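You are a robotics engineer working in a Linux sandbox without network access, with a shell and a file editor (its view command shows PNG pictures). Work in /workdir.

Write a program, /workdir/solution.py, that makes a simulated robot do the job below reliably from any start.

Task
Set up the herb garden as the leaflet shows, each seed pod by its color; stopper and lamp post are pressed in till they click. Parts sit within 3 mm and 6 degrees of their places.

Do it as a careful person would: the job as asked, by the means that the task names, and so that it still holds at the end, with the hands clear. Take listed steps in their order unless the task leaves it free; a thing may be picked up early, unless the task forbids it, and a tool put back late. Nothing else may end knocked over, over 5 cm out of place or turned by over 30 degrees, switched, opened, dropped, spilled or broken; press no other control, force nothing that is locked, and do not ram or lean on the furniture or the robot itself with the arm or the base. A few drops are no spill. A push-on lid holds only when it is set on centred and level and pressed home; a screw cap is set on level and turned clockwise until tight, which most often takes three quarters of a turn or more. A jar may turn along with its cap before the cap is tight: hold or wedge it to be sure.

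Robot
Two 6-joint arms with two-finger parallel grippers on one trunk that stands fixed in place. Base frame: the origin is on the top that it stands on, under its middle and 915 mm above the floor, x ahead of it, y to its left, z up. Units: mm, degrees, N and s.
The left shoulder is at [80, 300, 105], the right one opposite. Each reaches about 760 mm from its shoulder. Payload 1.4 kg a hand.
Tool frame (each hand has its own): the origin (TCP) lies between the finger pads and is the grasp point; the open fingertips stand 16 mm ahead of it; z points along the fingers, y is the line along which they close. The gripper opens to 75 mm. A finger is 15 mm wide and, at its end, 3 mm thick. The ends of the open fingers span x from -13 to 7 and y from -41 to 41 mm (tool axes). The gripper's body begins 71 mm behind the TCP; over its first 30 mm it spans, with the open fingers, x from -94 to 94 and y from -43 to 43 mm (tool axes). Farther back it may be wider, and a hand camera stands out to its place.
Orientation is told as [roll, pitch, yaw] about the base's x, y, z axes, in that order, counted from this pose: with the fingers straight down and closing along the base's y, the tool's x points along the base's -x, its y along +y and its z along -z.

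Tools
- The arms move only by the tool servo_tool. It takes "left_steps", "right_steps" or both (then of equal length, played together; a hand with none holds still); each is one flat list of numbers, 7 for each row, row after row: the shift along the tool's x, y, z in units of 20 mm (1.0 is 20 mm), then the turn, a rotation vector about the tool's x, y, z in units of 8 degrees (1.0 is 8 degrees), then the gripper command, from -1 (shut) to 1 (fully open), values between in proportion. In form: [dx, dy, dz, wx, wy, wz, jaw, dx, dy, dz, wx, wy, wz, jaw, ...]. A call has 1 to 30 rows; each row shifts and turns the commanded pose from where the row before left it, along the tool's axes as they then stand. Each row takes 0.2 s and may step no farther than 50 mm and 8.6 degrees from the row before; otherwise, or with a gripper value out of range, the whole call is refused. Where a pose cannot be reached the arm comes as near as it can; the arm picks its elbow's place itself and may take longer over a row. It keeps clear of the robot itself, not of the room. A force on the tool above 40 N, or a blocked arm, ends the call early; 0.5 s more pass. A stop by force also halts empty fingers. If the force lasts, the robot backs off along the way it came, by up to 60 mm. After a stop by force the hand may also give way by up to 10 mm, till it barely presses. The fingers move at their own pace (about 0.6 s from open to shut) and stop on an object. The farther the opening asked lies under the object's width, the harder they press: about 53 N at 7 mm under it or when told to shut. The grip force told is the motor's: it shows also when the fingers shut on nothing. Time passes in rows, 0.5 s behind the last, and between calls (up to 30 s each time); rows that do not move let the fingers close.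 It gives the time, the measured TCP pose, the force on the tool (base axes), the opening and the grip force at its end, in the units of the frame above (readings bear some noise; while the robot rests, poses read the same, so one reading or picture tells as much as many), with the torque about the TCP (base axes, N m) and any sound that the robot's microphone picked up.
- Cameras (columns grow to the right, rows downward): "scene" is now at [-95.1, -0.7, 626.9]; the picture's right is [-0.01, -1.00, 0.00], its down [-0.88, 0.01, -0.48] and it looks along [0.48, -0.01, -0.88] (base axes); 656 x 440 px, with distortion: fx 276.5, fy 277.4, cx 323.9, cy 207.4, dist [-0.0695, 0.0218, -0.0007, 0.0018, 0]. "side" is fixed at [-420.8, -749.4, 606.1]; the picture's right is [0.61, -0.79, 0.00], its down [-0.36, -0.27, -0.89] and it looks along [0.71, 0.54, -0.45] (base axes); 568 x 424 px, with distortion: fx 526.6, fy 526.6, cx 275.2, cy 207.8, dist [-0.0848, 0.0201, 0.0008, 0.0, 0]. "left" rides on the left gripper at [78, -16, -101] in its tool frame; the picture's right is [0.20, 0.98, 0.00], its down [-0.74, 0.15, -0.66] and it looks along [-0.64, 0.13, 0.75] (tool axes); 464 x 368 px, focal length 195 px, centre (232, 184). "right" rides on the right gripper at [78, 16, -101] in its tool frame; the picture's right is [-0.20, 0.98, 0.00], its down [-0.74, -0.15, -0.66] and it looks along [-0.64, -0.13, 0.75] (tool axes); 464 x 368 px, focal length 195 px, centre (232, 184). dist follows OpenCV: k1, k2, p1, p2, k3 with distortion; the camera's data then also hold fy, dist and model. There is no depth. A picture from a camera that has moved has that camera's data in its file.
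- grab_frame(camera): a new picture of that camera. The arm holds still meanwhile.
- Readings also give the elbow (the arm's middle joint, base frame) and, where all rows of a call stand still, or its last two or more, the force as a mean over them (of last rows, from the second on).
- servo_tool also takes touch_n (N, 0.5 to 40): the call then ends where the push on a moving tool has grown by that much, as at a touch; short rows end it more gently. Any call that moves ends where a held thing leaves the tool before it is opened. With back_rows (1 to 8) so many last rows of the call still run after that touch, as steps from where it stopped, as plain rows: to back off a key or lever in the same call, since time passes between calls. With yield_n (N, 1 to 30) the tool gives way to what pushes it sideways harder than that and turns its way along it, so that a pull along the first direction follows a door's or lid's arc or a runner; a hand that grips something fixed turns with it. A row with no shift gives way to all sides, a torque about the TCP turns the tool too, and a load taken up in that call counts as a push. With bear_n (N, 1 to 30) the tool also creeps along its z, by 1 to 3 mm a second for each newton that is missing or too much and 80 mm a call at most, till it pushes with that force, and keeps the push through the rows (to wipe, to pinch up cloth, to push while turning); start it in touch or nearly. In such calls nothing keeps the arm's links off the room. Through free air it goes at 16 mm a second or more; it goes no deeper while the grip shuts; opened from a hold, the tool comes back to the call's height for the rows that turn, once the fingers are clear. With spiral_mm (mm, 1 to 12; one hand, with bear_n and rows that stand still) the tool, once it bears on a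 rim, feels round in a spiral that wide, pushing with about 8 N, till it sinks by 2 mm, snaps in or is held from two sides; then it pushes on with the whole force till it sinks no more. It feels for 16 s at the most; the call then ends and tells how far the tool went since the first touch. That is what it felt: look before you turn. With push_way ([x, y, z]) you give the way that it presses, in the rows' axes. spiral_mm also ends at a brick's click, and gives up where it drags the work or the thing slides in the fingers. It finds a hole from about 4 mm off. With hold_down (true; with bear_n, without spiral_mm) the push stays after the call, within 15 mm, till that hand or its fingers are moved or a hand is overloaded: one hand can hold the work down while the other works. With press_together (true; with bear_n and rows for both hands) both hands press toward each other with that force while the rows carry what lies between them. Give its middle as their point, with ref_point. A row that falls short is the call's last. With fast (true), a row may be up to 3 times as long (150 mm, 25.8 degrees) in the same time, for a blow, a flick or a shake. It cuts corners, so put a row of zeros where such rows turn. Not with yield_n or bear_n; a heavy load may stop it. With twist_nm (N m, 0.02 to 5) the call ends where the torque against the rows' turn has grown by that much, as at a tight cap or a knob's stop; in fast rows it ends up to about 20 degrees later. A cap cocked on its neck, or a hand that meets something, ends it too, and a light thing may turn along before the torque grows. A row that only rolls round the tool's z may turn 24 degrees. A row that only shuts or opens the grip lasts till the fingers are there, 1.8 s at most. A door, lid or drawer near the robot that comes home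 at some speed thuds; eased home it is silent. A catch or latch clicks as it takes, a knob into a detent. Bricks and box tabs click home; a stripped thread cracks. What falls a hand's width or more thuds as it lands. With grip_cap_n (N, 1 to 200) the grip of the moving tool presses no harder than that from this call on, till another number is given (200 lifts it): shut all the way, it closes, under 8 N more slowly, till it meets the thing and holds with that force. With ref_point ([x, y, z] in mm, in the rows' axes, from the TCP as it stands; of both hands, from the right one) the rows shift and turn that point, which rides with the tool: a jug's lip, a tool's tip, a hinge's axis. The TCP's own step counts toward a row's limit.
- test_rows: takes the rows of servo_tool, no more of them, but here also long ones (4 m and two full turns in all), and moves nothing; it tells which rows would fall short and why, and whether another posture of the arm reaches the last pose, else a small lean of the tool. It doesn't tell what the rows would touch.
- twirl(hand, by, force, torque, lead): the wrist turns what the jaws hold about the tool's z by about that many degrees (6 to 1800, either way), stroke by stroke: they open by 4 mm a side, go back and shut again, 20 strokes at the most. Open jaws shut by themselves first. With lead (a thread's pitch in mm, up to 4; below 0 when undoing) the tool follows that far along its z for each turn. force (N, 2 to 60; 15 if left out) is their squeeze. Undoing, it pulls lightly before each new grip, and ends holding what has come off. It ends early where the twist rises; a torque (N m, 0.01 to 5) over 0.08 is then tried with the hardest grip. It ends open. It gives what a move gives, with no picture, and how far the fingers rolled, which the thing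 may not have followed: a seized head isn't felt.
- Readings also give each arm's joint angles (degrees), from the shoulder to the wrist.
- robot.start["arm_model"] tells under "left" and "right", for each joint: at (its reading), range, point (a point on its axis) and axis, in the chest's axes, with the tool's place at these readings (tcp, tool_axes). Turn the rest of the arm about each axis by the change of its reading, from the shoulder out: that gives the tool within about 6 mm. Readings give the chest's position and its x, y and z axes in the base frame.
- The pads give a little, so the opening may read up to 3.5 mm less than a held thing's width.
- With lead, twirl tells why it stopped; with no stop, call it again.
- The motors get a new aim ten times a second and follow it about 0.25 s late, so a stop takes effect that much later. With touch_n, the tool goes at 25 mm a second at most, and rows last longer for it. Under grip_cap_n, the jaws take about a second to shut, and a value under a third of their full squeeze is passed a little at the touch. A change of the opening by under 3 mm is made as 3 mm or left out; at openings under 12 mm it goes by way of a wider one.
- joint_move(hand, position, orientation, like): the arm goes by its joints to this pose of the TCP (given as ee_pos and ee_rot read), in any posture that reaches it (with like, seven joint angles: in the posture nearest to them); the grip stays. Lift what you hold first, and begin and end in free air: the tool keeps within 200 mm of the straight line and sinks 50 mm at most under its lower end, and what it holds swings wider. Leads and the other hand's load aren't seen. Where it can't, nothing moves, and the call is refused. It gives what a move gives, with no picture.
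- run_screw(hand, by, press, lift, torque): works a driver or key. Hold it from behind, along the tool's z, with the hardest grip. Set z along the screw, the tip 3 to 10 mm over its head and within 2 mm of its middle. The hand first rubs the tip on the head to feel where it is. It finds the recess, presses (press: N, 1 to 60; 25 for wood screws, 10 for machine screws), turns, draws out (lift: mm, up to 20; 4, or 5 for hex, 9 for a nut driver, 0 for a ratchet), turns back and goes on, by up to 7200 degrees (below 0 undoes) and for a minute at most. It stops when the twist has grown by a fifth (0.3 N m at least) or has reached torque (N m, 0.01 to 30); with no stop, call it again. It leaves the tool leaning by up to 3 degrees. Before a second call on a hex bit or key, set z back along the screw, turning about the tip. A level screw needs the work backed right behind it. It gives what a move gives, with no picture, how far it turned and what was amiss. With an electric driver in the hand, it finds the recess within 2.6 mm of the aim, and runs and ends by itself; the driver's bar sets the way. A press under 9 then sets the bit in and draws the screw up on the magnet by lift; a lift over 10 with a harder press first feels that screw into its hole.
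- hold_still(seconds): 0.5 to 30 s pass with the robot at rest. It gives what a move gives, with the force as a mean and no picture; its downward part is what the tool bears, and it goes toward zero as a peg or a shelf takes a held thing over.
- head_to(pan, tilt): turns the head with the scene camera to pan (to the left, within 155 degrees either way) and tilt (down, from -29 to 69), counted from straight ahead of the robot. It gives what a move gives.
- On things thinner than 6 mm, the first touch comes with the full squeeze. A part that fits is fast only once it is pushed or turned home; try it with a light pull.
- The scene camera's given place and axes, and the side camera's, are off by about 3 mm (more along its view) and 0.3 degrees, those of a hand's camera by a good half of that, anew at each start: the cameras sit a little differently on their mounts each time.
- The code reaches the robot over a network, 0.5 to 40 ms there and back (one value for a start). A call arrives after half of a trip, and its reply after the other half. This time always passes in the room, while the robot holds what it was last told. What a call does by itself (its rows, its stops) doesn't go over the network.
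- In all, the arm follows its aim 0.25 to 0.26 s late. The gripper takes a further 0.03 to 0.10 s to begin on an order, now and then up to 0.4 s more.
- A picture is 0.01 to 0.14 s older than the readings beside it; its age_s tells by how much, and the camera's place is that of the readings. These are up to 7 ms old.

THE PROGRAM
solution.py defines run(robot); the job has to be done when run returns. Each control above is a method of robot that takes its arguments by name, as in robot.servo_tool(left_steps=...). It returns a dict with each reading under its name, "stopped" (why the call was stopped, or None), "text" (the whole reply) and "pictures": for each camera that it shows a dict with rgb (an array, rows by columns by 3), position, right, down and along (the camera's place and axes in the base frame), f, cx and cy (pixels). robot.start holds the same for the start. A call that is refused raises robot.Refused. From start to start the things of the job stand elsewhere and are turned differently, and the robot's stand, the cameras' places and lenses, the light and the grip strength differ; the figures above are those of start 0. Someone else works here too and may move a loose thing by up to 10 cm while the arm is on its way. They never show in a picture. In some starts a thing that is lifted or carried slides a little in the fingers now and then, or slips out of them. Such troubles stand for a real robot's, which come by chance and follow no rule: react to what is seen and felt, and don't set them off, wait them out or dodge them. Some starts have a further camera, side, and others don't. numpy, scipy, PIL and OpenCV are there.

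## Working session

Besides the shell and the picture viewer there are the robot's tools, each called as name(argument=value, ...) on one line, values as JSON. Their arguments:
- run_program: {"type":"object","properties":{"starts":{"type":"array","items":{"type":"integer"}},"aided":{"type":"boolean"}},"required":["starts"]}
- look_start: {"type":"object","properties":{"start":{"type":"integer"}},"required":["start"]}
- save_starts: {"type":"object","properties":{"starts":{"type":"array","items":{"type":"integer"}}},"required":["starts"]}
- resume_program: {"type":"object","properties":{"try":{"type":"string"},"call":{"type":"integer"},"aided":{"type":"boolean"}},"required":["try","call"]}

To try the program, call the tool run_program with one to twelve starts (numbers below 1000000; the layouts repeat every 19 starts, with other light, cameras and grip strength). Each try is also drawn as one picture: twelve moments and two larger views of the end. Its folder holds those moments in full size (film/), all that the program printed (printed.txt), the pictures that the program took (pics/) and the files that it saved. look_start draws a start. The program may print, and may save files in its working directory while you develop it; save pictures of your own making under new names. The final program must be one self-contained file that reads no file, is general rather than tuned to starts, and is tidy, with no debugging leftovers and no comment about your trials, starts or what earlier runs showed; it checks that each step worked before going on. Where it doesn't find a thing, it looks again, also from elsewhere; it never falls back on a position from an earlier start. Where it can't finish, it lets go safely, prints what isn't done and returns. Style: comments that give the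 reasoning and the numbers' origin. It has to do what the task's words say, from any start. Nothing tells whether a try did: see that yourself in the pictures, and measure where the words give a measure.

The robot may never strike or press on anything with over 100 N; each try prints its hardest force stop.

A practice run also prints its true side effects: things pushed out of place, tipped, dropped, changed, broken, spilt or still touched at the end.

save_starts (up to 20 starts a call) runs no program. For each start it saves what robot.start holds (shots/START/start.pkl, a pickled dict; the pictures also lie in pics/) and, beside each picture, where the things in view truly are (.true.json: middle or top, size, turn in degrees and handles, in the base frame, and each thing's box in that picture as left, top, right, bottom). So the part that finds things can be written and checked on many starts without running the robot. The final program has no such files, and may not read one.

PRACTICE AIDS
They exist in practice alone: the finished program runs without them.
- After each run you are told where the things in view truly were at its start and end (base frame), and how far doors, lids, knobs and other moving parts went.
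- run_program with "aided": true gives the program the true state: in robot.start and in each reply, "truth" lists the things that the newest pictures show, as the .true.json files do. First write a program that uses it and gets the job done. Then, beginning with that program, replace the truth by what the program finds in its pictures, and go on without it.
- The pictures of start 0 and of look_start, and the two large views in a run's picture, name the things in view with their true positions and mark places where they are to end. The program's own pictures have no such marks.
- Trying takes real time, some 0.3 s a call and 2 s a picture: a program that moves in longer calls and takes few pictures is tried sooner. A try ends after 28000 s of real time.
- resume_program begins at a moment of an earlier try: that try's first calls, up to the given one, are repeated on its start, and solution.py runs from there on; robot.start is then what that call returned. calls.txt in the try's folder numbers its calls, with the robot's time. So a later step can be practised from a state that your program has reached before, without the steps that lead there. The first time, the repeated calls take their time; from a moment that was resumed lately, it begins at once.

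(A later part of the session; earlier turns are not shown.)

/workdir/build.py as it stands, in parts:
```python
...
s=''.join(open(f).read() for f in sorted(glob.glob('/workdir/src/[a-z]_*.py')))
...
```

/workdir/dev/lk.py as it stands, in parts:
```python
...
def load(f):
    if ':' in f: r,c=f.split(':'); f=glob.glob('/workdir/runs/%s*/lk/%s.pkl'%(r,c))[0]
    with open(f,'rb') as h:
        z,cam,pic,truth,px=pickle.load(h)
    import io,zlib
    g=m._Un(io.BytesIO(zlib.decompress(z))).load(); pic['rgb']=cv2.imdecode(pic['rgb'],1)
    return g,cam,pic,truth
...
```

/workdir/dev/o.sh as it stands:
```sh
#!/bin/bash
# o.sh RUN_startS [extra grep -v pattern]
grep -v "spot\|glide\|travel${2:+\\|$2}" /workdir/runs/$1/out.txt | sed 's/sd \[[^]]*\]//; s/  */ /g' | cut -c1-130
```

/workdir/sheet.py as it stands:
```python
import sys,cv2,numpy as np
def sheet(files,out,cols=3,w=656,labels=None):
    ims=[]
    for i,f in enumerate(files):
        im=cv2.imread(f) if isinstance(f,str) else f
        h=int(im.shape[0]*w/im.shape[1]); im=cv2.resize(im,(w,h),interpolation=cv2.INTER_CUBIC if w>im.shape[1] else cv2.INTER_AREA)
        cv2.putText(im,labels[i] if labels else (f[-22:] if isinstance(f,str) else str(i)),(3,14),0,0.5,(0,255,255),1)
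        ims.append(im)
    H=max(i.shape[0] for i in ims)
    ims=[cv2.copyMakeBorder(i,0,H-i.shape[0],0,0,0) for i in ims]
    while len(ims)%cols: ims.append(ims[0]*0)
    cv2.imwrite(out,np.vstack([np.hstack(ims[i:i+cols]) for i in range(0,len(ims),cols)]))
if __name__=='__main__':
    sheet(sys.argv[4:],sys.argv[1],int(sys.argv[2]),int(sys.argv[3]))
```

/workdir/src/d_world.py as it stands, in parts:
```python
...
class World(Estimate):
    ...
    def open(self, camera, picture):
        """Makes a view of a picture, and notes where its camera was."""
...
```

```bash
cd /workdir && cat dev/crop.py dev/lk.py; python dev/crop.py 030_start8 3 464 0,0,464,368 65 75 77 && echo ok
```

```text
import sys,cv2,glob,os,pickle,numpy as np
sys.path[:0]=['/workdir']
from sheet import sheet
# crop.py RUN cols width x0,y0,x1,y1(in 0..1) calls...
if os.path.exists('/workdir/v/a.png'): os.remove('/workdir/v/a.png')
b=[float(v) for v in sys.argv[4].split(',')];ims=[];L=[];run=sys.argv[1]
for c in sys.argv[5:]:
    if ':' in c: run,c=c.split(':')
    d='/workdir/runs/'+run; d=d if os.path.isdir(d) else glob.glob(d+'*')[0]
    c=min((int(f[:-4]) for f in os.listdir(d+'/lk')),key=lambda n:abs(n-int(c)-.1));L.append(str(c))
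    z,cam,p,truth,px=pickle.load(open('%s/lk/%d.pkl'%(d,c),'rb'))
    im=cv2.resize(cv2.imdecode(p['rgb'],1)[:,:,::-1],None,fx=4,fy=4,interpolation=cv2.INTER_CUBIC)
    for u in px: cv2.circle(im,tuple(np.round(((u+.5)*4-.5)*16).astype(int)),16,(255,0,255),-1,cv2.LINE_AA,4)
    if cam!='scene': im=im[::-1,::-1]
    H,W=im.shape[:2];ims.append(im[int(b[1]*H):int(b[3]*H),int(b[0]*W):int(b[2]*W)].copy())
sheet(ims,'/workdir/v/a.png',int(sys.argv[2]),int(sys.argv[3]),L)
# loads today's sources and the dumped looks
import sys,glob,pickle,types,re,numpy as np,cv2
def module():
    src=''.join(open(f).read() for f in sorted(glob.glob('/workdir/src/[a-z]_*.py')))+open('/workdir/dev/hook.py').read()
    m=types.ModuleType('<run_path>'); sys.modules['<run_path>']=m; exec(compile(src,'src','exec'),m.__dict__); m.REC=None; m._out=sys.stdout
    return m
m=module()
def files(run): return sorted(glob.glob('/workdir/runs/%s*/lk/*.pkl'%run),key=lambda f:(f.split('/')[3],int(f.split('/')[-1][:-4])))
def load(f):
    if ':' in f: r,c=f.split(':'); f=glob.glob('/workdir/runs/%s*/lk/%s.pkl'%(r,c))[0]
    with open(f,'rb') as h:
        z,cam,pic,truth,px=pickle.load(h)
    import io,zlib
    g=m._Un(io.BytesIO(zlib.decompress(z))).load(); pic['rgb']=cv2.imdecode(pic['rgb'],1)
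    return g,cam,pic,truth
def overlay(g,v,k=3):
    im=cv2.resize(v.rgb[:,:,::-1],None,fx=k,fy=k,interpolation=cv2.INTER_CUBIC)
    for t in g.world.known:
        for u in g.world.outline(v,t).pixels: cv2.circle(im,tuple(np.round(((u+.5)*k-.5)*16).astype(int)),14,(255,0,255),-1,cv2.LINE_AA,4)
    return im if v.name=='scene' else im[::-1,::-1].copy()
ok
```

```bash
cd /workdir && python dev/crop.py 030_start8 3 464 0,0,1,1 65 75 77 && echo ok
```

```text
ok
```

View /workdir/v/a.png

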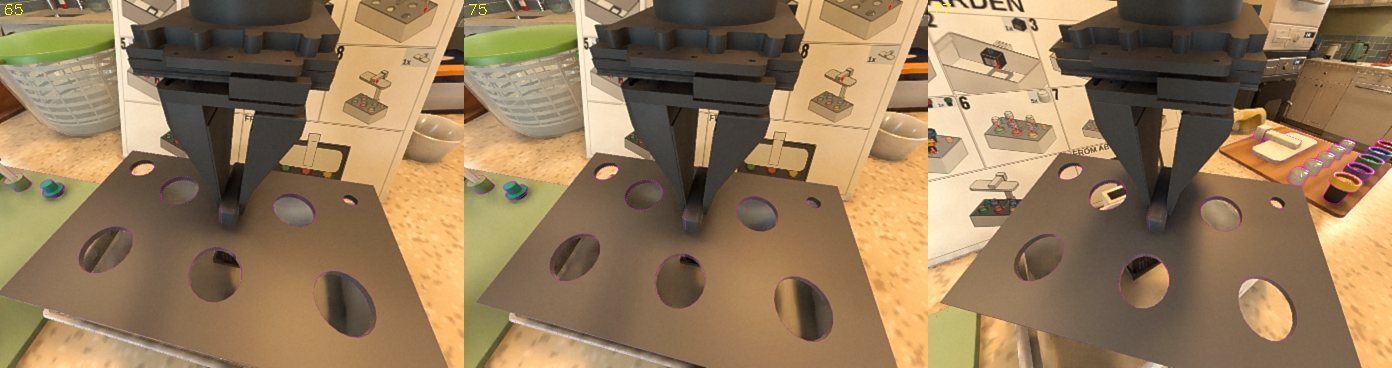

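```bash
cd /workdir && dev/o.sh 030_start21 'xxx' | sed -n '/== post/,$p' | head -110
```

```text
== post tank
 plan cost 1.3 lean 30 back 0 turn 0 spin 0
 look 386 left | all 0.51
 look 388 left | all 0.49
 width 23.2
 look 392 left | all 0.47
 in hand [-2. -0.4 0.8 -0.3 -0.3 -0.1]
 look 394 left post 0.50 | all 0.44
 watch cost 15.3 room 39 range 298
 look 397 right post 0.54 | all 0.45
 look 398 left post 0.58 | all 0.62
 hover [ 2.7 -1.5 68.6 -4.4 -9.5 0.5] [-1.6 4.2 -3.6] 
 look 400 right post 0.50 | all 0.43
 look 401 left post 0.56 | all 0.61
 seen [ 1.6 -0.8 47.1 -3.7 -8.3 0.1] [ 1.5 -4.2 2.1] 
 touch [ 2.2 0.8 41.1 -4.4 -8.5 -0.1] [ 1.8 -4.8 3.2] 
 down [-1.2 -0.6 37.5 -4.5 -8.1 0.1] [ 2.8 -2.6 2.3] 
 slid [-1.3 -0.7 35.2 -4.6 -8.3 -0.3] [ 3.8 -5.7 2.9] 
 righted [-1.4 0.8 25.8 0.2 1. 0.1] [-3.5 3.4 -4.7] 
 sunk [-0.9 -0.6 26.3 0.1 0.7 0. ] [ 3.8 -4.1 2.6] 
 IN [-0.9 -0.6 26.3 0.1 0.7 0. ] [ 3.8 -4.1 2.6] 
 down [-0.3 -0.3 15.3 0.3 0.6 0. ] [ 4.4 -4.6 2.4] 
 down [-0.3 -0.3 5. 0.3 0.5 0. ] [ 4.5 -4.5 2.8] 
 down [-0.5 -0.8 2.8 -0.1 0.2 -0. ] [ 3.1 -4.6 4.7] 
 pressed [-1.2 -0.1 1.9 0.1 0.4 -0. ] [-2.8 2.8 0.4] 
 pressed [-2.1 -0.2 1.1 0.2 0.6 -0.1] [-2.5 2.1 5.7] 
 pressed [-3.3 0.9 0.2 0.4 0.9 -0.1] [-2. 2.6 11.1] 
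 text: heard: snap
 pressed [-3.9 0.8 -1.7 0.6 1.2 -0.1] [-0.6 0.6 16.9] 
## call 417 t 2237
== hood post
 plan cost 3.1 lean 50 back 0 turn 0 spin 0
 look 420 right | all 0.67
 look 422 right | all 0.64
 width 29.6
 look 427 right | all 0.65
 in hand [-0.4 -0.2 -1.1 -0.1 0.3 0.2]
 look 429 right hood 0.67 | all 0.68
 watch cost 18.2 room 102 range 317
 look 433 left hood 0.48 | all 0.49
 look 434 right hood 0.54 | all 0.53
 hover [-3.5 0.9 43.1 2.4 -5.7 -1.2] [1.5 5.2 2.2] TRUE [312.0, 32.0] z223 t7 y2
 look 436 left hood 0.54 | all 0.49
 look 437 right hood 0.51 | all 0.53
 seen [-3.3 -2.3 32.8 3. -6.7 -0. ] [0.5 5.2 2. ] TRUE [311.0, 28.0] z208 t8 y4
 touch [-1.6 -1.3 30.1 4.1 -8. -0.1] [1.6 5.3 2.7] 
 down [-1.6 -0.4 29.2 4.5 -8.3 -0. ] [1. 5.4 3.5] 
 slid [ 2.9 0.5 27. 3.9 -7.7 -0.2] [-3.3 -6.3 -3.4] 
 righted [ 5.5 0.1 26.1 1.4 -1.1 -1.2] [-2.9 -5.4 -1.8] 
 sunk [ 4.9 -0.5 26.3 1.8 -1.2 -1.2] [0.7 4.6 5.6] 
 BLOCKED [ 4.9 -0.5 26.3 1.8 -1.2 -1.2] [0.7 4.6 5.6] 
 watch cost 16.1 room 72 range 296
 look 446 left hood 0.57 | all 0.53
 look 447 right hood 0.48 | all 0.52
 hover [-5.7 0.4 47.2 2.9 -7.6 0.6] [1.1 4.9 2.2] TRUE [311.0, 29.0] z223 t8 y5
 look 449 left hood 0.56 | all 0.52
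 look 450 right hood 0.44 | all 0.51
 seen [-1. -5.5 36.9 3.5 -7.5 -0.7] [0.2 5.2 2.4] TRUE [316.0, 25.0] z211 t9 y4
 touch [-1.2 -5.4 31.7 4.1 -8.2 -0.2] [1.3 4.7 2. ] 
 down [-1.4 -3.7 30.9 4.2 -8.2 -0.6] [-0.1 -3.1 -0.5] 
 slid [ 1.3 1.1 26.7 3.9 -7.7 -0.1] [-3.4 -4.4 -1.6] 
 righted [ 4.7 0.8 25.5 1.5 -1. -1.3] [-3.3 -5.7 -2.4] 
 sunk [ 3.9 0.2 26.3 2.2 -1.3 -1.1] [0.4 5.3 4.7] 
 BLOCKED [ 3.9 0.2 26.3 2.2 -1.3 -1.1] [0.4 5.3 4.7] 
 watch cost 16.0 room 36 range 257
 look 459 left hood 0.51 | all 0.56
 look 460 right hood 0.53 | all 0.54
 hover [-4. -2.1 50.7 3.6 -7.9 -1.1] [1.3 5.2 2.3] TRUE [313.0, 27.0] z225 t9 y5
 look 462 left hood 0.56 | all 0.59
 look 463 right hood 0.49 | all 0.52
 seen [-4.5 -2.5 37.4 3.9 -7.5 0.4] [-0.1 5.9 2.4] TRUE [313.0, 26.0] z211 t9 y7
 touch [-3.9 -1.8 31.9 4.7 -8. 0.2] [0.8 4.7 2.2] 
 down [-1.7 0.6 28.9 4.5 -8.1 0. ] [-1.1 -2.8 -0.1] 
 slid [ 0.9 1.1 28.6 3.9 -7.9 -0. ] [-3.7 -5.4 -2.4] 
 righted [ 3.9 0.9 27.6 1.2 -1.3 -1.1] [-3.2 -5.5 -2.5] 
 sunk [ 3. 0.5 28.9 1.7 -1.5 -0.9] [-0.7 4.7 4.8] 
 BLOCKED [ 3. 0.5 28.9 1.7 -1.5 -0.9] [-0.7 4.7 4.8] 
 watch cost 16.0 room 41 range 271
 look 472 left hood 0.55 | all 0.52
 look 473 right hood 0.54 | all 0.54
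 hover [-5. -3.3 51.2 3.4 -6.9 0.2] [1.4 5.1 2.2] TRUE [314.0, 25.0] z225 t8 y7
 look 475 left hood 0.53 | all 0.51
 look 476 right hood 0.48 | all 0.52
 seen [-3.9 -1.7 37.8 3.5 -7.1 0.9] [1.2 4.8 2. ] TRUE [314.0, 26.0] z211 t9 y7
 touch [-2.2 -1.7 30.9 4.7 -7.7 0. ] [1.6 4.7 2.4] 
 down [-1.7 0.2 28.6 4.4 -8.1 0.3] [-0.7 2.7 3.7] 
 slid [ 1.7 0.4 27.9 3.8 -8.1 -0.2] [-3. -4.9 -2.4] 
 righted [ 5. 0.2 27.2 1.2 -1.3 -0.8] [-3. -5.5 -2.2] 
 sunk [ 6.7 0.2 26.8 1.2 -2. -0.9] [0.6 2.8 5.4] 
 BLOCKED [ 6.7 0.2 26.8 1.2 -2. -0.9] [0.6 2.8 5.4] 
 watch cost 16.7 room 45 range 268
 look 485 left hood 0.45 | all 0.51
 look 486 right hood 0.54 | all 0.52
 hover [-2.4 -2.8 55.2 3.8 -7. 1.2] [1.3 4.7 2. ] TRUE [315.0, 26.0] z225 t9 y7
 look 488 left hood 0.46 | all 0.50
 look 489 right hood 0.48 | all 0.53
 seen [-3.1 -1.7 38.7 4.6 -7.7 0.8] [1.9 4.8 2. ] TRUE [315.0, 27.0] z206 t10 y6
 touch [-1.1 0.3 30. 4.3 -8.1 -0.1] [-0.7 -0.7 1.8] 
 down [-1.7 0. 30.6 4.6 -8.3 0. ] [1.5 4.1 1.3] 
 slid [ 2.6 0.6 28.7 3.7 -8. -0.1] [-3.6 -5.5 -2.2] 
 righted [ 4.1 0.2 26.8 1.1 -1.1 -1.2] [-3.3 -5.3 -1.9] 
 sunk [ 3.5 -0. 27.5 1.7 -1.2 -1.1] [-0.4 4.9 4.4] 
 BLOCKED [ 3.5 -0. 27.5 1.7 -1.2 -1.1] [-0.4 4.9 4.4] 
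 watch cost 14.3 room 35 range 243
 look 498 left hood 0.41 | all 0.55
 look 499 right hood 0.54 | all 0.54
 hover [-2.9 -3.8 51.8 4.1 -7.6 0. ] [1.6 5. 2. ] TRUE [315.0, 28.0] z224 t9 y5
 look 501 left hood 0.40 | all 0.55
 look 502 right hood 0.47 | all 0.51
 seen [-3.6 -3. 38.1 3.7 -7.6 0.2] [1.6 5.1 2.2] TRUE [314.0, 28.0] z211 t9 y5
```

```bash
cd /workdir && python dev/crop.py 030_start21 2 760 0.1,0.1,0.9,0.9 436 437 475 476 && echo ok; ls runs/030_start21 runs/030_start21/film | head -60
```

```text
ok
runs/030_start21:
calls.txt
film
film.png
lk
out.txt
pics
printed.txt
solution.py
state_119.pkl
state_12.pkl
state_146.pkl
state_172.pkl
state_198.pkl
state_222.pkl
state_248.pkl
state_272.pkl
state_293.pkl
state_315.pkl
state_337.pkl
state_361.pkl
state_383.pkl
state_417.pkl
state_49.pkl
state_87.pkl

runs/030_start21/film:
00_0s.png
01_42s.png
02_89s.png
03_141s.png
04_229s.png
05_319s.png
06_506s.png
07_664s.png
08_820s.png
09_1009s.png
10_1180s.png
11_1412s.png
```

View /workdir/v/a.png

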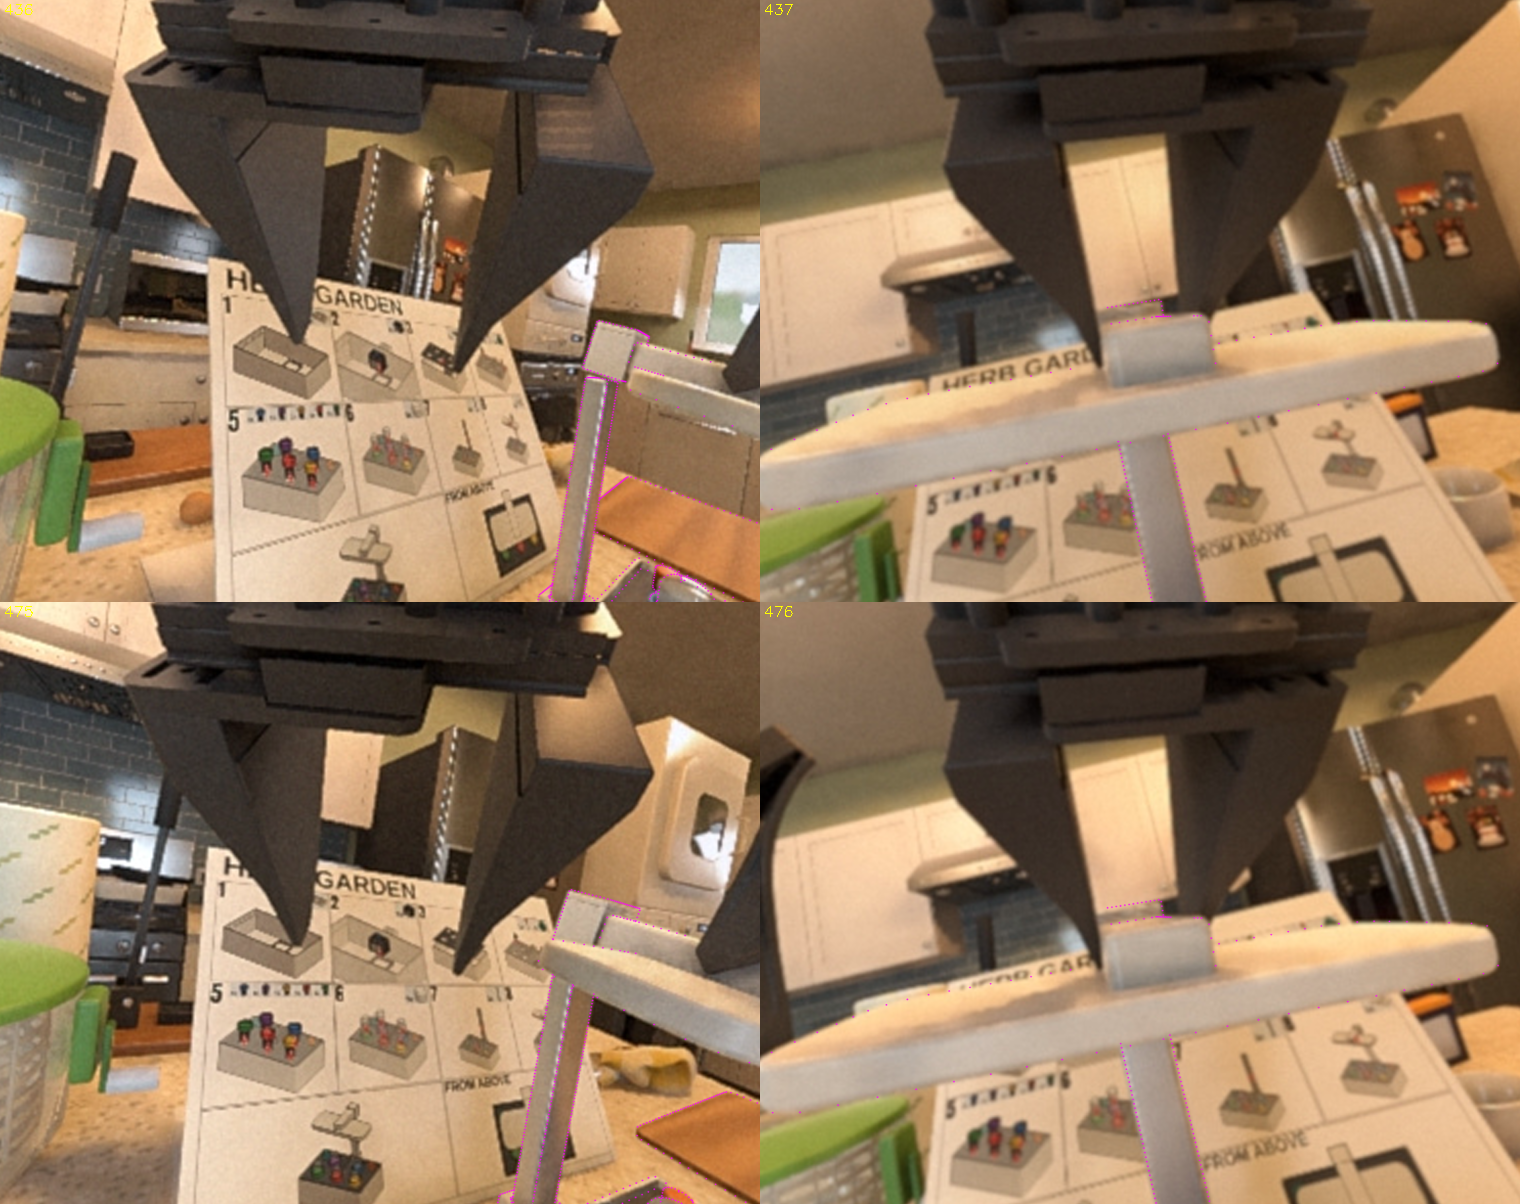

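```bash
cd /workdir && for s in 28 32 10 31 24 11; do echo "--- $s"; dev/o.sh 030_start$s 'look\|watch' | sed -n '/== hood/,$p' | head -24 | cut -c1-100; done
```

```text
--- 28
== hood post
 plan cost 2.3 lean 48 back 0 turn 0 spin 0
 width 29.4
 in hand [-1. 0.2 -1.3 -0.1 0.2 -0.1]
 hover [-8.8 -3.4 44.1 2.6 -6.3 -1. ] [1.6 4.3 3. ] TRUE [311.0, 13.0] z223 t7 y12
 seen [-6.6 -2.2 34.4 3.4 -6.8 0.8] [-0.3 5.2 2.1] TRUE [312.0, 13.0] z209 t8 y14
 touch [-3.9 -2.1 32.6 4.4 -8. 0.3] [1. 4.1 3. ] 
 down [-3. -2. 31.4 4.4 -8.2 0.1] [-1.5 -1.1 3.2] 
 slid [ 0.3 0.9 28.5 4. -7.7 0.2] [-2.4 -4.7 -3.7] 
 righted [ 0. 0.9 27.6 1.3 -0.6 -0.4] [-3. -4.7 -2.9] 
 sunk [ 4.8 0.8 25.7 1. -1.7 -0.7] [-1.1 1.5 5. ] 
 BLOCKED [ 4.8 0.8 25.7 1. -1.7 -0.7] [-1.1 1.5 5. ] 
 hover [-7.1 -2.6 50. 3.7 -7.5 1.7] [1.6 4.3 2.4] TRUE [313.0, 12.0] z224 t8 y13
 seen [-7. -2. 35.1 4.3 -7.1 0.8] [ 0.9 -0.1 1.2] TRUE [313.0, 13.0] z209 t8 y12
 touch [-2.3 0.6 29.6 4.5 -7.9 0.5] [0.7 3. 2.4] 
 down [-2.2 -0.8 29.2 4.7 -7.8 0.2] [3.1 3.6 1.4] 
 slid [-0.8 0.8 26.7 4.2 -7.6 0.2] [-0.6 -5.4 -3.5] 
 righted [-1.5 -0.5 11. -0.1 1.3 -0.3] [-1.9 -4.9 -6.1] 
 sunk [-1.1 -0.2 11.6 0.2 0.9 -0. ] [1.6 5.2 2.5] 
 IN [-1.1 -0.2 11.6 0.2 0.9 -0. ] [1.6 5.2 2.5] 
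 down [-0.4 0.1 2.8 0.4 0.3 0.1] [1.8 4.7 3.1] 
 down [-0.1 -0.1 2.8 0.7 -0.2 0. ] [0.9 4.5 3.5] 
 seated [-1.7 -0.1 2.2 0.8 0. -0.6] [0.9 4.5 3.5] TRUE [319.0, 19.0] z195 t1 y12
 released [-0.4 0.3 2.4 0.1 -1.7 -1.7] [-1.7 -5. -5.1] TRUE [318.0, 20.0] z193 t2 y10 sc0.25
--- 32
== hood post
 plan cost 3.0 lean 48 back 0 turn 0 spin 0
 width 29.4
 in hand [-0.4 0.2 -0.4 0.1 -0.1 -0. ]
 hover [-8.7 -3.1 43.3 2.3 -6.5 2.3] [-0.6 5.7 2.1] TRUE [263.0, 41.0] z223 t7 y9
 seen [-6.5 -5.6 33.7 3.2 -7.1 0.5] [-0.5 4.2 1.5] TRUE [265.0, 40.0] z211 t8 y7
 touch [-3.5 -3.6 30.1 4.1 -7.9 -0. ] [-0.3 4.7 2.7] 
 down [-3.3 -2.8 29.2 4.1 -7.9 0. ] [ 0.1 -3.4 -1.3] 
 slid [-0.7 2. 27.6 4.3 -7.8 0. ] [-0.4 -4.9 -3.7] 
 righted [-1.5 2.7 15.6 0.1 0.6 0.3] [ 0.1 -5.1 -5.7] 
 sunk [-1. 2. 12.5 0.2 0.4 0.2] [0.4 6.1 2.8] 
 IN [-1. 2. 12.5 0.2 0.4 0.2] [0.4 6.1 2.8] 
 down [-0.2 0.8 2.8 0.3 0.1 -0. ] [0.2 5.5 3.2] 
 down [ 0.5 0.7 1.2 0.7 -0.5 -0. ] [-0.1 5.2 3.5] 
 seated [-1.9 0.3 1.6 0.7 0.1 0.3] [-0.1 5.2 3.5] TRUE [271.0, 48.0] z194 t1 y6
 released [-0.8 0.2 1.8 0.7 -0.6 0.7] [ 0.3 -5.8 -5.1] TRUE [271.0, 47.0] z192 t2 y7 sc0.23
--- 10
== hood post
 plan cost 2.0 lean 45 back 0 turn 0 spin 0
 width 29.4
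 in hand [-0.2 0.1 -0.9 -0. 0.1 0. ]
 hover [-7.6 -4.2 40.6 2.7 -6.6 0.5] [2.2 5.7 2.9] TRUE [312.0, 47.0] z219 t7 y8
 seen [-3.6 -5.5 31.9 3. -6.7 -0.3] [0.2 6.3 2.9] TRUE [315.0, 46.0] z208 t8 y8
 touch [-3.4 -4.4 31.4 3.9 -7.9 0.1] [0.9 4.8 3.8] 
 down [-3. -3.2 29.8 4.1 -8. 0.1] [-1.2 0.2 4.7] 
 slid [ 1.1 0.3 26.1 4.5 -7.6 -0. ] [-2.5 -4.7 -3.3] 
 righted [ 0. 0.1 6.7 0.3 1.6 -0.5] [-1.9 -5.4 -7.1] 
 sunk [-0.4 0.3 8.7 0.2 1.2 -0.4] [3. 6.7 1. ] 
 IN [-0.4 0.3 8.7 0.2 1.2 -0.4] [3. 6.7 1. ] 
 down [ 0.1 0.1 2.5 0.5 -0.1 -0.1] [1.6 6.6 5.2] 
 seated [-0.4 0.1 2.2 0.4 -0. 0.2] [1.6 6.6 5.2] TRUE [320.0, 52.0] z195 t1 y8
 released [ 0.5 -0.5 2.8 -0.4 -1.3 -1.5] [-1.7 -6.2 -5.5] TRUE [319.0, 54.0] z193 t2 y6 sc0.25
--- 31
== hood post
 plan cost 2.6 lean 48 back 0 turn 0 spin 0
 width 29.5
 in hand [-0.4 -0.3 -1.4 0.1 0. 0.2]
 hover [-9.5 -1.4 48.4 3. -6.5 0.9] [0.9 5.4 2.5] TRUE [278.0, 39.0] z224 t7 y8
 seen [-7.4 -0.4 33.9 3.7 -6.6 1.1] [-0.7 5.7 2.5] TRUE [279.0, 40.0] z209 t8 y8
 touch [-3.3 -0.9 31.5 4.6 -8. 0.3] [0.5 5.1 3.3] 
 down [-3.4 -0.7 30.4 4.5 -8. 0.2] [0. 1.5 3.9] 
 slid [-0.4 3. 24.3 3.6 -7.9 0.3] [-0.6 -4.5 -2.9] 
 righted [-1.4 2.3 8.4 -0.2 0.7 0.2] [-0.3 -5.7 -5.5] 
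 sunk [-1.4 1.6 10.6 -0.1 0.7 0.3] [ 0.3 -0.2 -5.2] 
 IN [-1.4 1.6 10.6 -0.1 0.7 0.3] [ 0.3 -0.2 -5.2] 
 down [ 0.5 1.2 3.4 0.4 -0.2 0. ] [0.5 5.6 3.5] 
 down [ 1.2 1.1 2.6 0.5 -0.6 -0.1] [-0.6 2.1 4.3] 
 seated [-1.1 1.7 3.6 -0.1 0.1 0.9] [-0.6 2.1 4.3] TRUE [287.0, 43.0] z194 t1 y7
 released [-0.3 1.7 3.8 -0.4 -0.9 0.5] [ 0. -5.7 -4.7] TRUE [286.0, 43.0] z192 t2 y6 sc0.23
 released [-0.2 1.4 3.9 -0.4 -0.9 0.4] [-0.8 0.7 -2.1] TRUE [286.0, 43.0] z192 t2 y6 sc0.19
 released [-0.1 1.3 3.8 -0.4 -1. 0.5] [-1.5 -0.5 -3.8] TRUE [286.0, 43.0] z192 t2 y6 sc0.22
!! TROUBLE it does not sit right
 plan cost 3.7 lean 48 back 0 turn 0 spin 0
 width 29.5
 in hand [-1.1 -0.5 -0.2 0.1 0. 0.1]
 hover [-9.5 -3.5 41.4 3.3 -6.1 0.6] [0.4 5.4 2.4] TRUE [278.0, 37.0] z219 t7 y7
 seen [-5.9 -4.1 30.9 3.2 -6.7 0.2] [-0.4 5.5 2.2] TRUE [280.0, 37.0] z207 t8 y7
--- 24
== hood post
 plan cost 2.5 lean 48 back 0 turn 0 spin 0
 width 29.5
 in hand [-3.5 -0.2 -1.4 0.1 0. 0.2]
 hover [-7. 1.4 40. 2.5 -6.1 0.2] [1.7 5.3 2.8] TRUE [315.0, 27.0] z218 t6 y3
 seen [-1.2 -4.5 32.8 3.1 -7.4 0. ] [-0.1 5.8 3. ] TRUE [320.0, 21.0] z207 t8 y2
 touch [-0.9 -2.3 33.4 4.7 -8.1 -0. ] [1.2 4.2 4.1] 
 down [-1.5 -2. 32.5 4.7 -8.2 -0.1] [1.2 0.3 3.1] 
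 slid [ 1.3 2. 28. 4. -7.8 -0.2] [-3.3 -6.2 -2.7] 
 righted [ 2.8 1.1 19.7 0.3 0.9 -0.5] [-3.8 -5.8 -3.3] 
 sunk [ 1. 1.5 20.4 1. -0.1 -0.3] [-0. 6. 5.4] 
 IN [ 1. 1.5 20.4 1. -0.1 -0.3] [-0. 6. 5.4] 
 down [ 0.7 0.6 19.7 1.5 -0.5 -0.5] [-0.6 4. 6.5] 
 rocked [ 0.3 0.6 3. -0.2 1.6 -0.6] [-3.4 -5.2 -6. ] 
 down [-0.6 1.4 3.1 0.2 0. 0.4] [0.1 4.8 5.1] 
 rocked [ 2.8 1.4 3.5 0.3 -0. -0.3] [-4. -5.7 -3.8] 
 seated [ 0.9 0.8 3.3 -0.3 1.5 0.1] [-4. -5.7 -3.8] TRUE [325.0, 28.0] z195 t2 y2
 released [-1.4 1.1 3.6 -0.5 -1.4 0.6] [-2.4 -5.5 -5.5] TRUE [320.0, 28.0] z193 t2 y1 sc0.27
 released [-0.8 0.5 3.5 -0.5 -1.4 0.9] [1.6 3.9 3.7] TRUE [320.0, 28.0] z193 t2 y1 sc0.21
 released [-0.8 0.6 3.2 -0.5 -1.4 1.1] [-0.9 -5.1 -5.8] TRUE [320.0, 28.0] z193 t2 y1 sc0.28
!! TROUBLE it does not sit right
 plan cost 3.6 lean 48 back 0 turn 0 spin 0
 width 29.5
 in hand [-0.5 -0.4 0.2 0.1 -0. -0.4]
--- 11
== hood post
 plan cost 1.6 lean 45 back 0 turn 0 spin 0
 width 29.6
 in hand [-2.5 0.5 0.1 0.2 0.2 -0.2]
 hover [-9.2 -2.9 45.2 2.7 -6.9 -0.9] [2.4 5.5 3.3] TRUE [326.0, 32.0] z222 t7 y6
 seen [-7. -1.3 33.4 3.5 -7.2 0.5] [0.4 6.2 2.8] TRUE [327.0, 32.0] z209 t7 y7
 touch [-3.3 -2. 31.7 4.4 -8. 0.4] [0.9 5.5 3.3] 
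 down [-3.6 -1.3 29.9 4.5 -7.8 0.1] [-0.7 -1.8 1. ] 
 slid [ 0. 1.9 26.8 3.8 -7.7 0.1] [-3.1 -6.3 -4.8] 
 righted [-0.2 1. 16.9 0.3 0.1 -0.2] [-3.1 -5.7 -5.8] 
 sunk [ 0.2 0.5 18.1 0.6 -0.2 -0.3] [1.6 6.1 3.4] 
 IN [ 0.2 0.5 18.1 0.6 -0.2 -0.3] [1.6 6.1 3.4] 
 down [ 0.1 0.4 13.1 1. -0.5 -0.3] [1.2 5.6 4.3] 
 rocked [-1.6 3.6 7.9 0.5 0.5 0.6] [-3.3 -5.7 -7. ] 
 down [-1.3 3.5 2.7 1.1 0.2 0.3] [1.7 5.6 4.1] 
 weigh hood 0.11 -> 0.21
 seated [-1.6 0.4 3.1 1.2 0.9 -0.8] [1.7 5.6 4.1] TRUE [333.0, 38.0] z194 t2 y7
 weigh hand 0.06 -> 0.26
 released [-0.8 1.1 3.7 0.3 -1.1 -2.7] [-2.3 -6.2 -5.6] TRUE [333.0, 39.0] z192 t2 y6 sc0.26
 released [-0.7 1.2 3.9 0.1 -1.2 -2.8] [1.6 2.6 1.7] TRUE [333.0, 39.0] z192 t2 y6 sc0.08
 released [-0.6 0.4 3.8 0.1 -1.2 -2.6] [-0.7 0.2 -3.5] TRUE [333.0, 39.0] z192 t2 y6 sc0.20
!! TROUBLE it does not sit right
 plan cost 1.6 lean 41 back 0 turn 0 spin 0
 width 29.6
```

```bash
cd /workdir && for s in 14; do echo "--- $s"; dev/o.sh 030_start$s 'look\|watch' | sed -n '/== hood/,$p' | head -44 | cut -c1-100; done
```

```text
--- 14
== hood post
 plan cost 0.8 lean 41 back 0 turn 0 spin 0
 width 29.4
 in hand [-0.3 0.1 -1.1 -0.1 -0.1 0.1]
 hover [-7.1 -5.5 43. 3.2 -5.9 -1.5] [2.8 5.7 3.5] TRUE [334.0, 38.0] z220 t7 y12
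 seen [-7.2 -6.9 31.4 3.1 -6.6 -0.3] [1.7 5.5 3. ] TRUE [335.0, 35.0] z207 t8 y14
 touch [-4.7 -3.2 31.7 4.2 -7.9 0.3] [1.8 4.6 3.4] 
 down [-3.8 -2.9 30.9 4.1 -8.1 0.2] [0.5 1.9 4.8] 
 slid [-0.9 0.9 28.8 4.3 -7.9 0.2] [-2.3 -4.7 -4.5] 
 righted [-0.3 1.1 27.6 1.5 -0.7 -0.2] [-3.5 -5.5 -4.7] 
 sunk [ 5.1 1.5 26.7 1. -2.2 -0.6] [1.2 2.5 5.9] 
 BLOCKED [ 5.1 1.5 26.7 1. -2.2 -0.6] [1.2 2.5 5.9] 
 hover [-9.6 -1.5 47.4 3.8 -7.2 1. ] [3.2 5.5 3.1] TRUE [333.0, 39.0] z222 t8 y15
 seen [-7. -3. 37.3 4.1 -7.1 0.4] [1.9 4.2 2.1] TRUE [335.0, 39.0] z212 t8 y15
 touch [-3.1 -0.5 30.3 4.4 -7.9 0.3] [2.4 5.1 2.7] 
 down [-1.6 0.5 27.7 4.5 -8.1 0.3] [2.7 4.9 1.6] 
 slid [-0.8 0.7 27. 4.1 -7.8 0.2] [-2.4 -5.2 -5.6] 
 righted [-1.1 0.4 27.1 1.5 -0.8 -0.3] [-3.8 -6.1 -4.2] 
 sunk [ 2.6 0.5 26.8 1.3 -1.6 -0.5] [0.2 1.4 4.8] 
 BLOCKED [ 2.6 0.5 26.8 1.3 -1.6 -0.5] [0.2 1.4 4.8] 
 hover [-7.2 0.1 50.6 3.6 -6.8 0.4] [3. 5.5 3.3] TRUE [336.0, 41.0] z225 t8 y15
 seen [-3.4 -3.5 36.9 4. -7.6 0.2] [2.2 5.3 2.5] TRUE [339.0, 39.0] z209 t9 y15
 touch [-3.9 -0. 31.8 4.6 -8.1 0.4] [3.3 5.4 2.8] 
 down [-3.4 -1.9 30.5 4.3 -8. 0.2] [-0.2 1.8 1.9] 
 slid [-1.3 0.8 28. 4.1 -7.6 0.2] [-0.9 -2.7 -2.9] 
 righted [-1.1 0.4 27.5 1.5 -0.7 -0.3] [-3.8 -5.3 -4.2] 
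 sunk [ 4.8 0.7 26.6 1.2 -2. -0.6] [0.3 1.8 4.4] 
 BLOCKED [ 4.8 0.7 26.6 1.2 -2. -0.6] [0.3 1.8 4.4] 
 hover [-7.7 -0.2 54.9 4.4 -7.5 0. ] [2.7 4.5 3.2] TRUE [336.0, 40.0] z226 t9 y15
 seen [-4.9 -2.6 39. 3.9 -7.3 0.5] [1.6 5.6 3.1] TRUE [338.0, 39.0] z210 t9 y15
 touch [-3.8 -0.8 32.8 4.4 -8.1 0.1] [3. 4.4 3.2] 
 down [-1.7 0.4 30.6 4.5 -8.3 0.2] [0.9 4.2 2.9] 
 slid [-1.5 1.3 29. 4.2 -7.8 0.3] [-2.2 -5.7 -4.8] 
 righted [-1.8 1.1 29.1 1.3 -0.9 -0.2] [-3.6 -5.6 -4.5] 
 sunk [ 3.3 1.3 28.2 1.2 -1.9 -0.5] [-0.8 2.1 4.8] 
 BLOCKED [ 3.3 1.3 28.2 1.2 -1.9 -0.5] [-0.8 2.1 4.8] 
 hover [-5.5 -1.4 55.6 3.8 -7.7 -0. ] [2.6 4.8 2.9] TRUE [337.0, 39.0] z225 t10 y15
 seen [-4.4 -1.2 39.3 4.2 -7.9 0.7] [2. 5.6 2.5] TRUE [338.0, 40.0] z208 t10 y15
 touch [-2.7 -2. 33.4 4.3 -8.3 0.2] [2.7 4.9 3.1] 
 down [-2.4 -2.4 32.2 4.3 -8.3 -0.1] [-0.2 0.4 3.6] 
 slid [-0.4 0.7 29. 4.2 -7.9 0. ] [-1.7 -4.4 -4.4] 
 righted [-0.9 0.8 28.9 1.4 -0.8 -0.2] [-3.8 -5.3 -4.4] 
 sunk [ 3. 0.8 28.4 1.4 -1.7 -0.7] [-1.6 -1. 1.7] 
 BLOCKED [ 3. 0.8 28.4 1.4 -1.7 -0.7] [-1.6 -1. 1.7] 
```

```bash
cd /workdir && cat > dev/t22.py <<'E'
import sys,pickle
for a in sys.argv[1:]:
    r,c=a.split(':')
    z,cam,pic,truth,px=pickle.load(open('/workdir/runs/%s/lk/%s.pkl'%(r,c),'rb'))
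    print(a,cam,len(truth))
    for t in truth:
        if any(k in t['name'] for k in ('post','hood','tank')): print('  ',{k:v for k,v in t.items() if k not in('box',)})
E
python dev/t22.py 030_start21:436 030_start21:437 030_start21:398 030_start21:475 030_start21:476; ls runs/030_start14/*.pkl | sort -t_ -k3 -n | tail -3; cat build.py; ls dev; cat dev/expC.py
```

```text
030_start21:436 left 16
   {'name': 'herb garden tank', 'centre': [293.0, 33.0, 38.0], 'size': [230.0, 165.0, 76.0], 'yaw': -89.0, 'tilt': 0, 'foot_top_z': [0.0, 76.0]}
   {'name': 'grow lamp hood', 'centre': [311.0, 28.0, 238.0], 'size': [200.0, 117.0, 34.0], 'yaw': -86.0, 'tilt': 8, 'foot_top_z': [208.0, 268.0]}
030_start21:437 right 16
   {'name': 'herb garden tank', 'centre': [293.0, 33.0, 38.0], 'size': [230.0, 165.0, 76.0], 'yaw': -89.0, 'tilt': 0, 'foot_top_z': [0.0, 76.0]}
   {'name': 'grow lamp hood', 'centre': [311.0, 28.0, 238.0], 'size': [200.0, 117.0, 34.0], 'yaw': -86.0, 'tilt': 8, 'foot_top_z': [208.0, 268.0]}
030_start21:398 left 16
   {'name': 'herb garden tank', 'centre': [293.0, 33.0, 38.0], 'size': [230.0, 165.0, 76.0], 'yaw': -89.0, 'tilt': 0, 'foot_top_z': [0.0, 76.0]}
   {'name': 'grow lamp hood', 'centre': [416.0, -416.0, 26.0], 'size': [200.0, 117.0, 34.0], 'yaw': -85.0, 'tilt': 0, 'foot_top_z': [9.0, 43.0]}
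030_start21:475 left 16
   {'name': 'herb garden tank', 'centre': [294.0, 32.0, 38.0], 'size': [230.0, 165.0, 76.0], 'yaw': -88.0, 'tilt': 0, 'foot_top_z': [0.0, 76.0]}
   {'name': 'grow lamp hood', 'centre': [315.0, 26.0, 243.0], 'size': [200.0, 117.0, 34.0], 'yaw': -83.0, 'tilt': 9, 'foot_top_z': [211.0, 275.0]}
030_start21:476 right 16
   {'name': 'herb garden tank', 'centre': [294.0, 32.0, 38.0], 'size': [230.0, 165.0, 76.0], 'yaw': -88.0, 'tilt': 0, 'foot_top_z': [0.0, 76.0]}
   {'name': 'grow lamp hood', 'centre': [314.0, 26.0, 243.0], 'size': [200.0, 117.0, 34.0], 'yaw': -83.0, 'tilt': 9, 'foot_top_z': [211.0, 275.0]}
runs/030_start14/state_391.pkl
runs/030_start14/state_414.pkl
runs/030_start14/state_449.pkl
#!/usr/bin/env python
# build.py [final] [stop=N] [resume=RUN:CALL]
import sys,glob,re
opt=dict(a.split('=') if '=' in a else (a,1) for a in sys.argv[1:])
s=''.join(open(f).read() for f in sorted(glob.glob('/workdir/src/[a-z]_*.py')))
if 'final' in opt:
    s=''.join(l for l in s.splitlines(True) if not re.match(r'\s*(note|checkpoint|self\.show)\(',l))
else:
    res=None
    if 'resume' in opt:
        r,c=opt['resume'].split(':');res=glob.glob('/workdir/runs/%s*'%r)[0]+'/state_%s.pkl'%c
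    s+=open('/workdir/dev/hook.py').read()+'STOP=%s\nRESUME=%r\n'%(opt.get('stop'),res)
    if 'exp' in opt: s+=open('/workdir/dev/%s.py'%opt['exp']).read()
open('/workdir/solution.py','w').write(s);compile(s,'solution.py','exec');print(len(s.splitlines()),'lines')
c1.py
c2.py
c3.py
c4.py
cal2.pkl
calib.py
crop.py
err0.pkl
ex1.py
ex2.py
ex3.py
expA.py
expB.py
expC.py
f_job_old.py
fit_board.pkl
fit_mat.pkl
fit_tank.pkl
fix1.py
geo.py
gv.py
hook.py
k1.py
k2.py
k3.py
kin.py
lay.pkl
lib0.py
lk.py
o.sh
replay.py
rl.py
sc.py
see.py
stat.py
sub.py
sum.py
survey.py
sv.py
t1.py
t10.py
t11.py
t2.py
t20.py
t21.py
t22.py
t23.py
t24.py
t25.py
t26.py
t27.py
t28.py
t29.py
t3.py
t30.py
t4.py
t5.py
t6.py
t7.py
t8.py
t9.py
tw.py
vis0.py
x1.py
x2.py
x3.py

def _run(robot):
    g = Gardener(robot); R = []; rng = np.random.default_rng(1)
    for side in SIGN:
        arm = g.arms[side]; arm.sync()
        g.travel(side, g.around(side, 0, 260))
        n = 0
        while n < 220:
            b = rng.uniform(-70, 60) * SIGN[side]; r = rng.uniform(110, 230)
            P = flat(*arm.pivots[0, :2], yaw=b) @ hand_pose((r, 0, rng.uniform(15, 140)), rng.uniform(-60, 60), rng.uniform(0, 45))
            c = at(P, g.world.mounts[side][:3, 3]); d = length(c - arm.pivots[1])
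            q, miss = arm.solve(P)
            if d > 120 or miss > .5: continue
            n += 1
            mid = flat(*arm.pivots[0, :2], yaw=b) @ flat(90, 0, 0) @ inv(flat(*arm.pivots[0, :2], yaw=b)) @ P
            rows = []
            for a, z in ((arm.aim, mid), (mid, P)):
                s = six(inv(a) @ z); rows += [*s[:3] / 20, *s[3:] / 8, 1]
            t = REC.r.test_rows(**{side + '_steps': [float(v) for v in rows]})['text']
            R.append((side, P, q, c, t))
    _pickle.dump(R, open('R.pkl', 'wb'))
```

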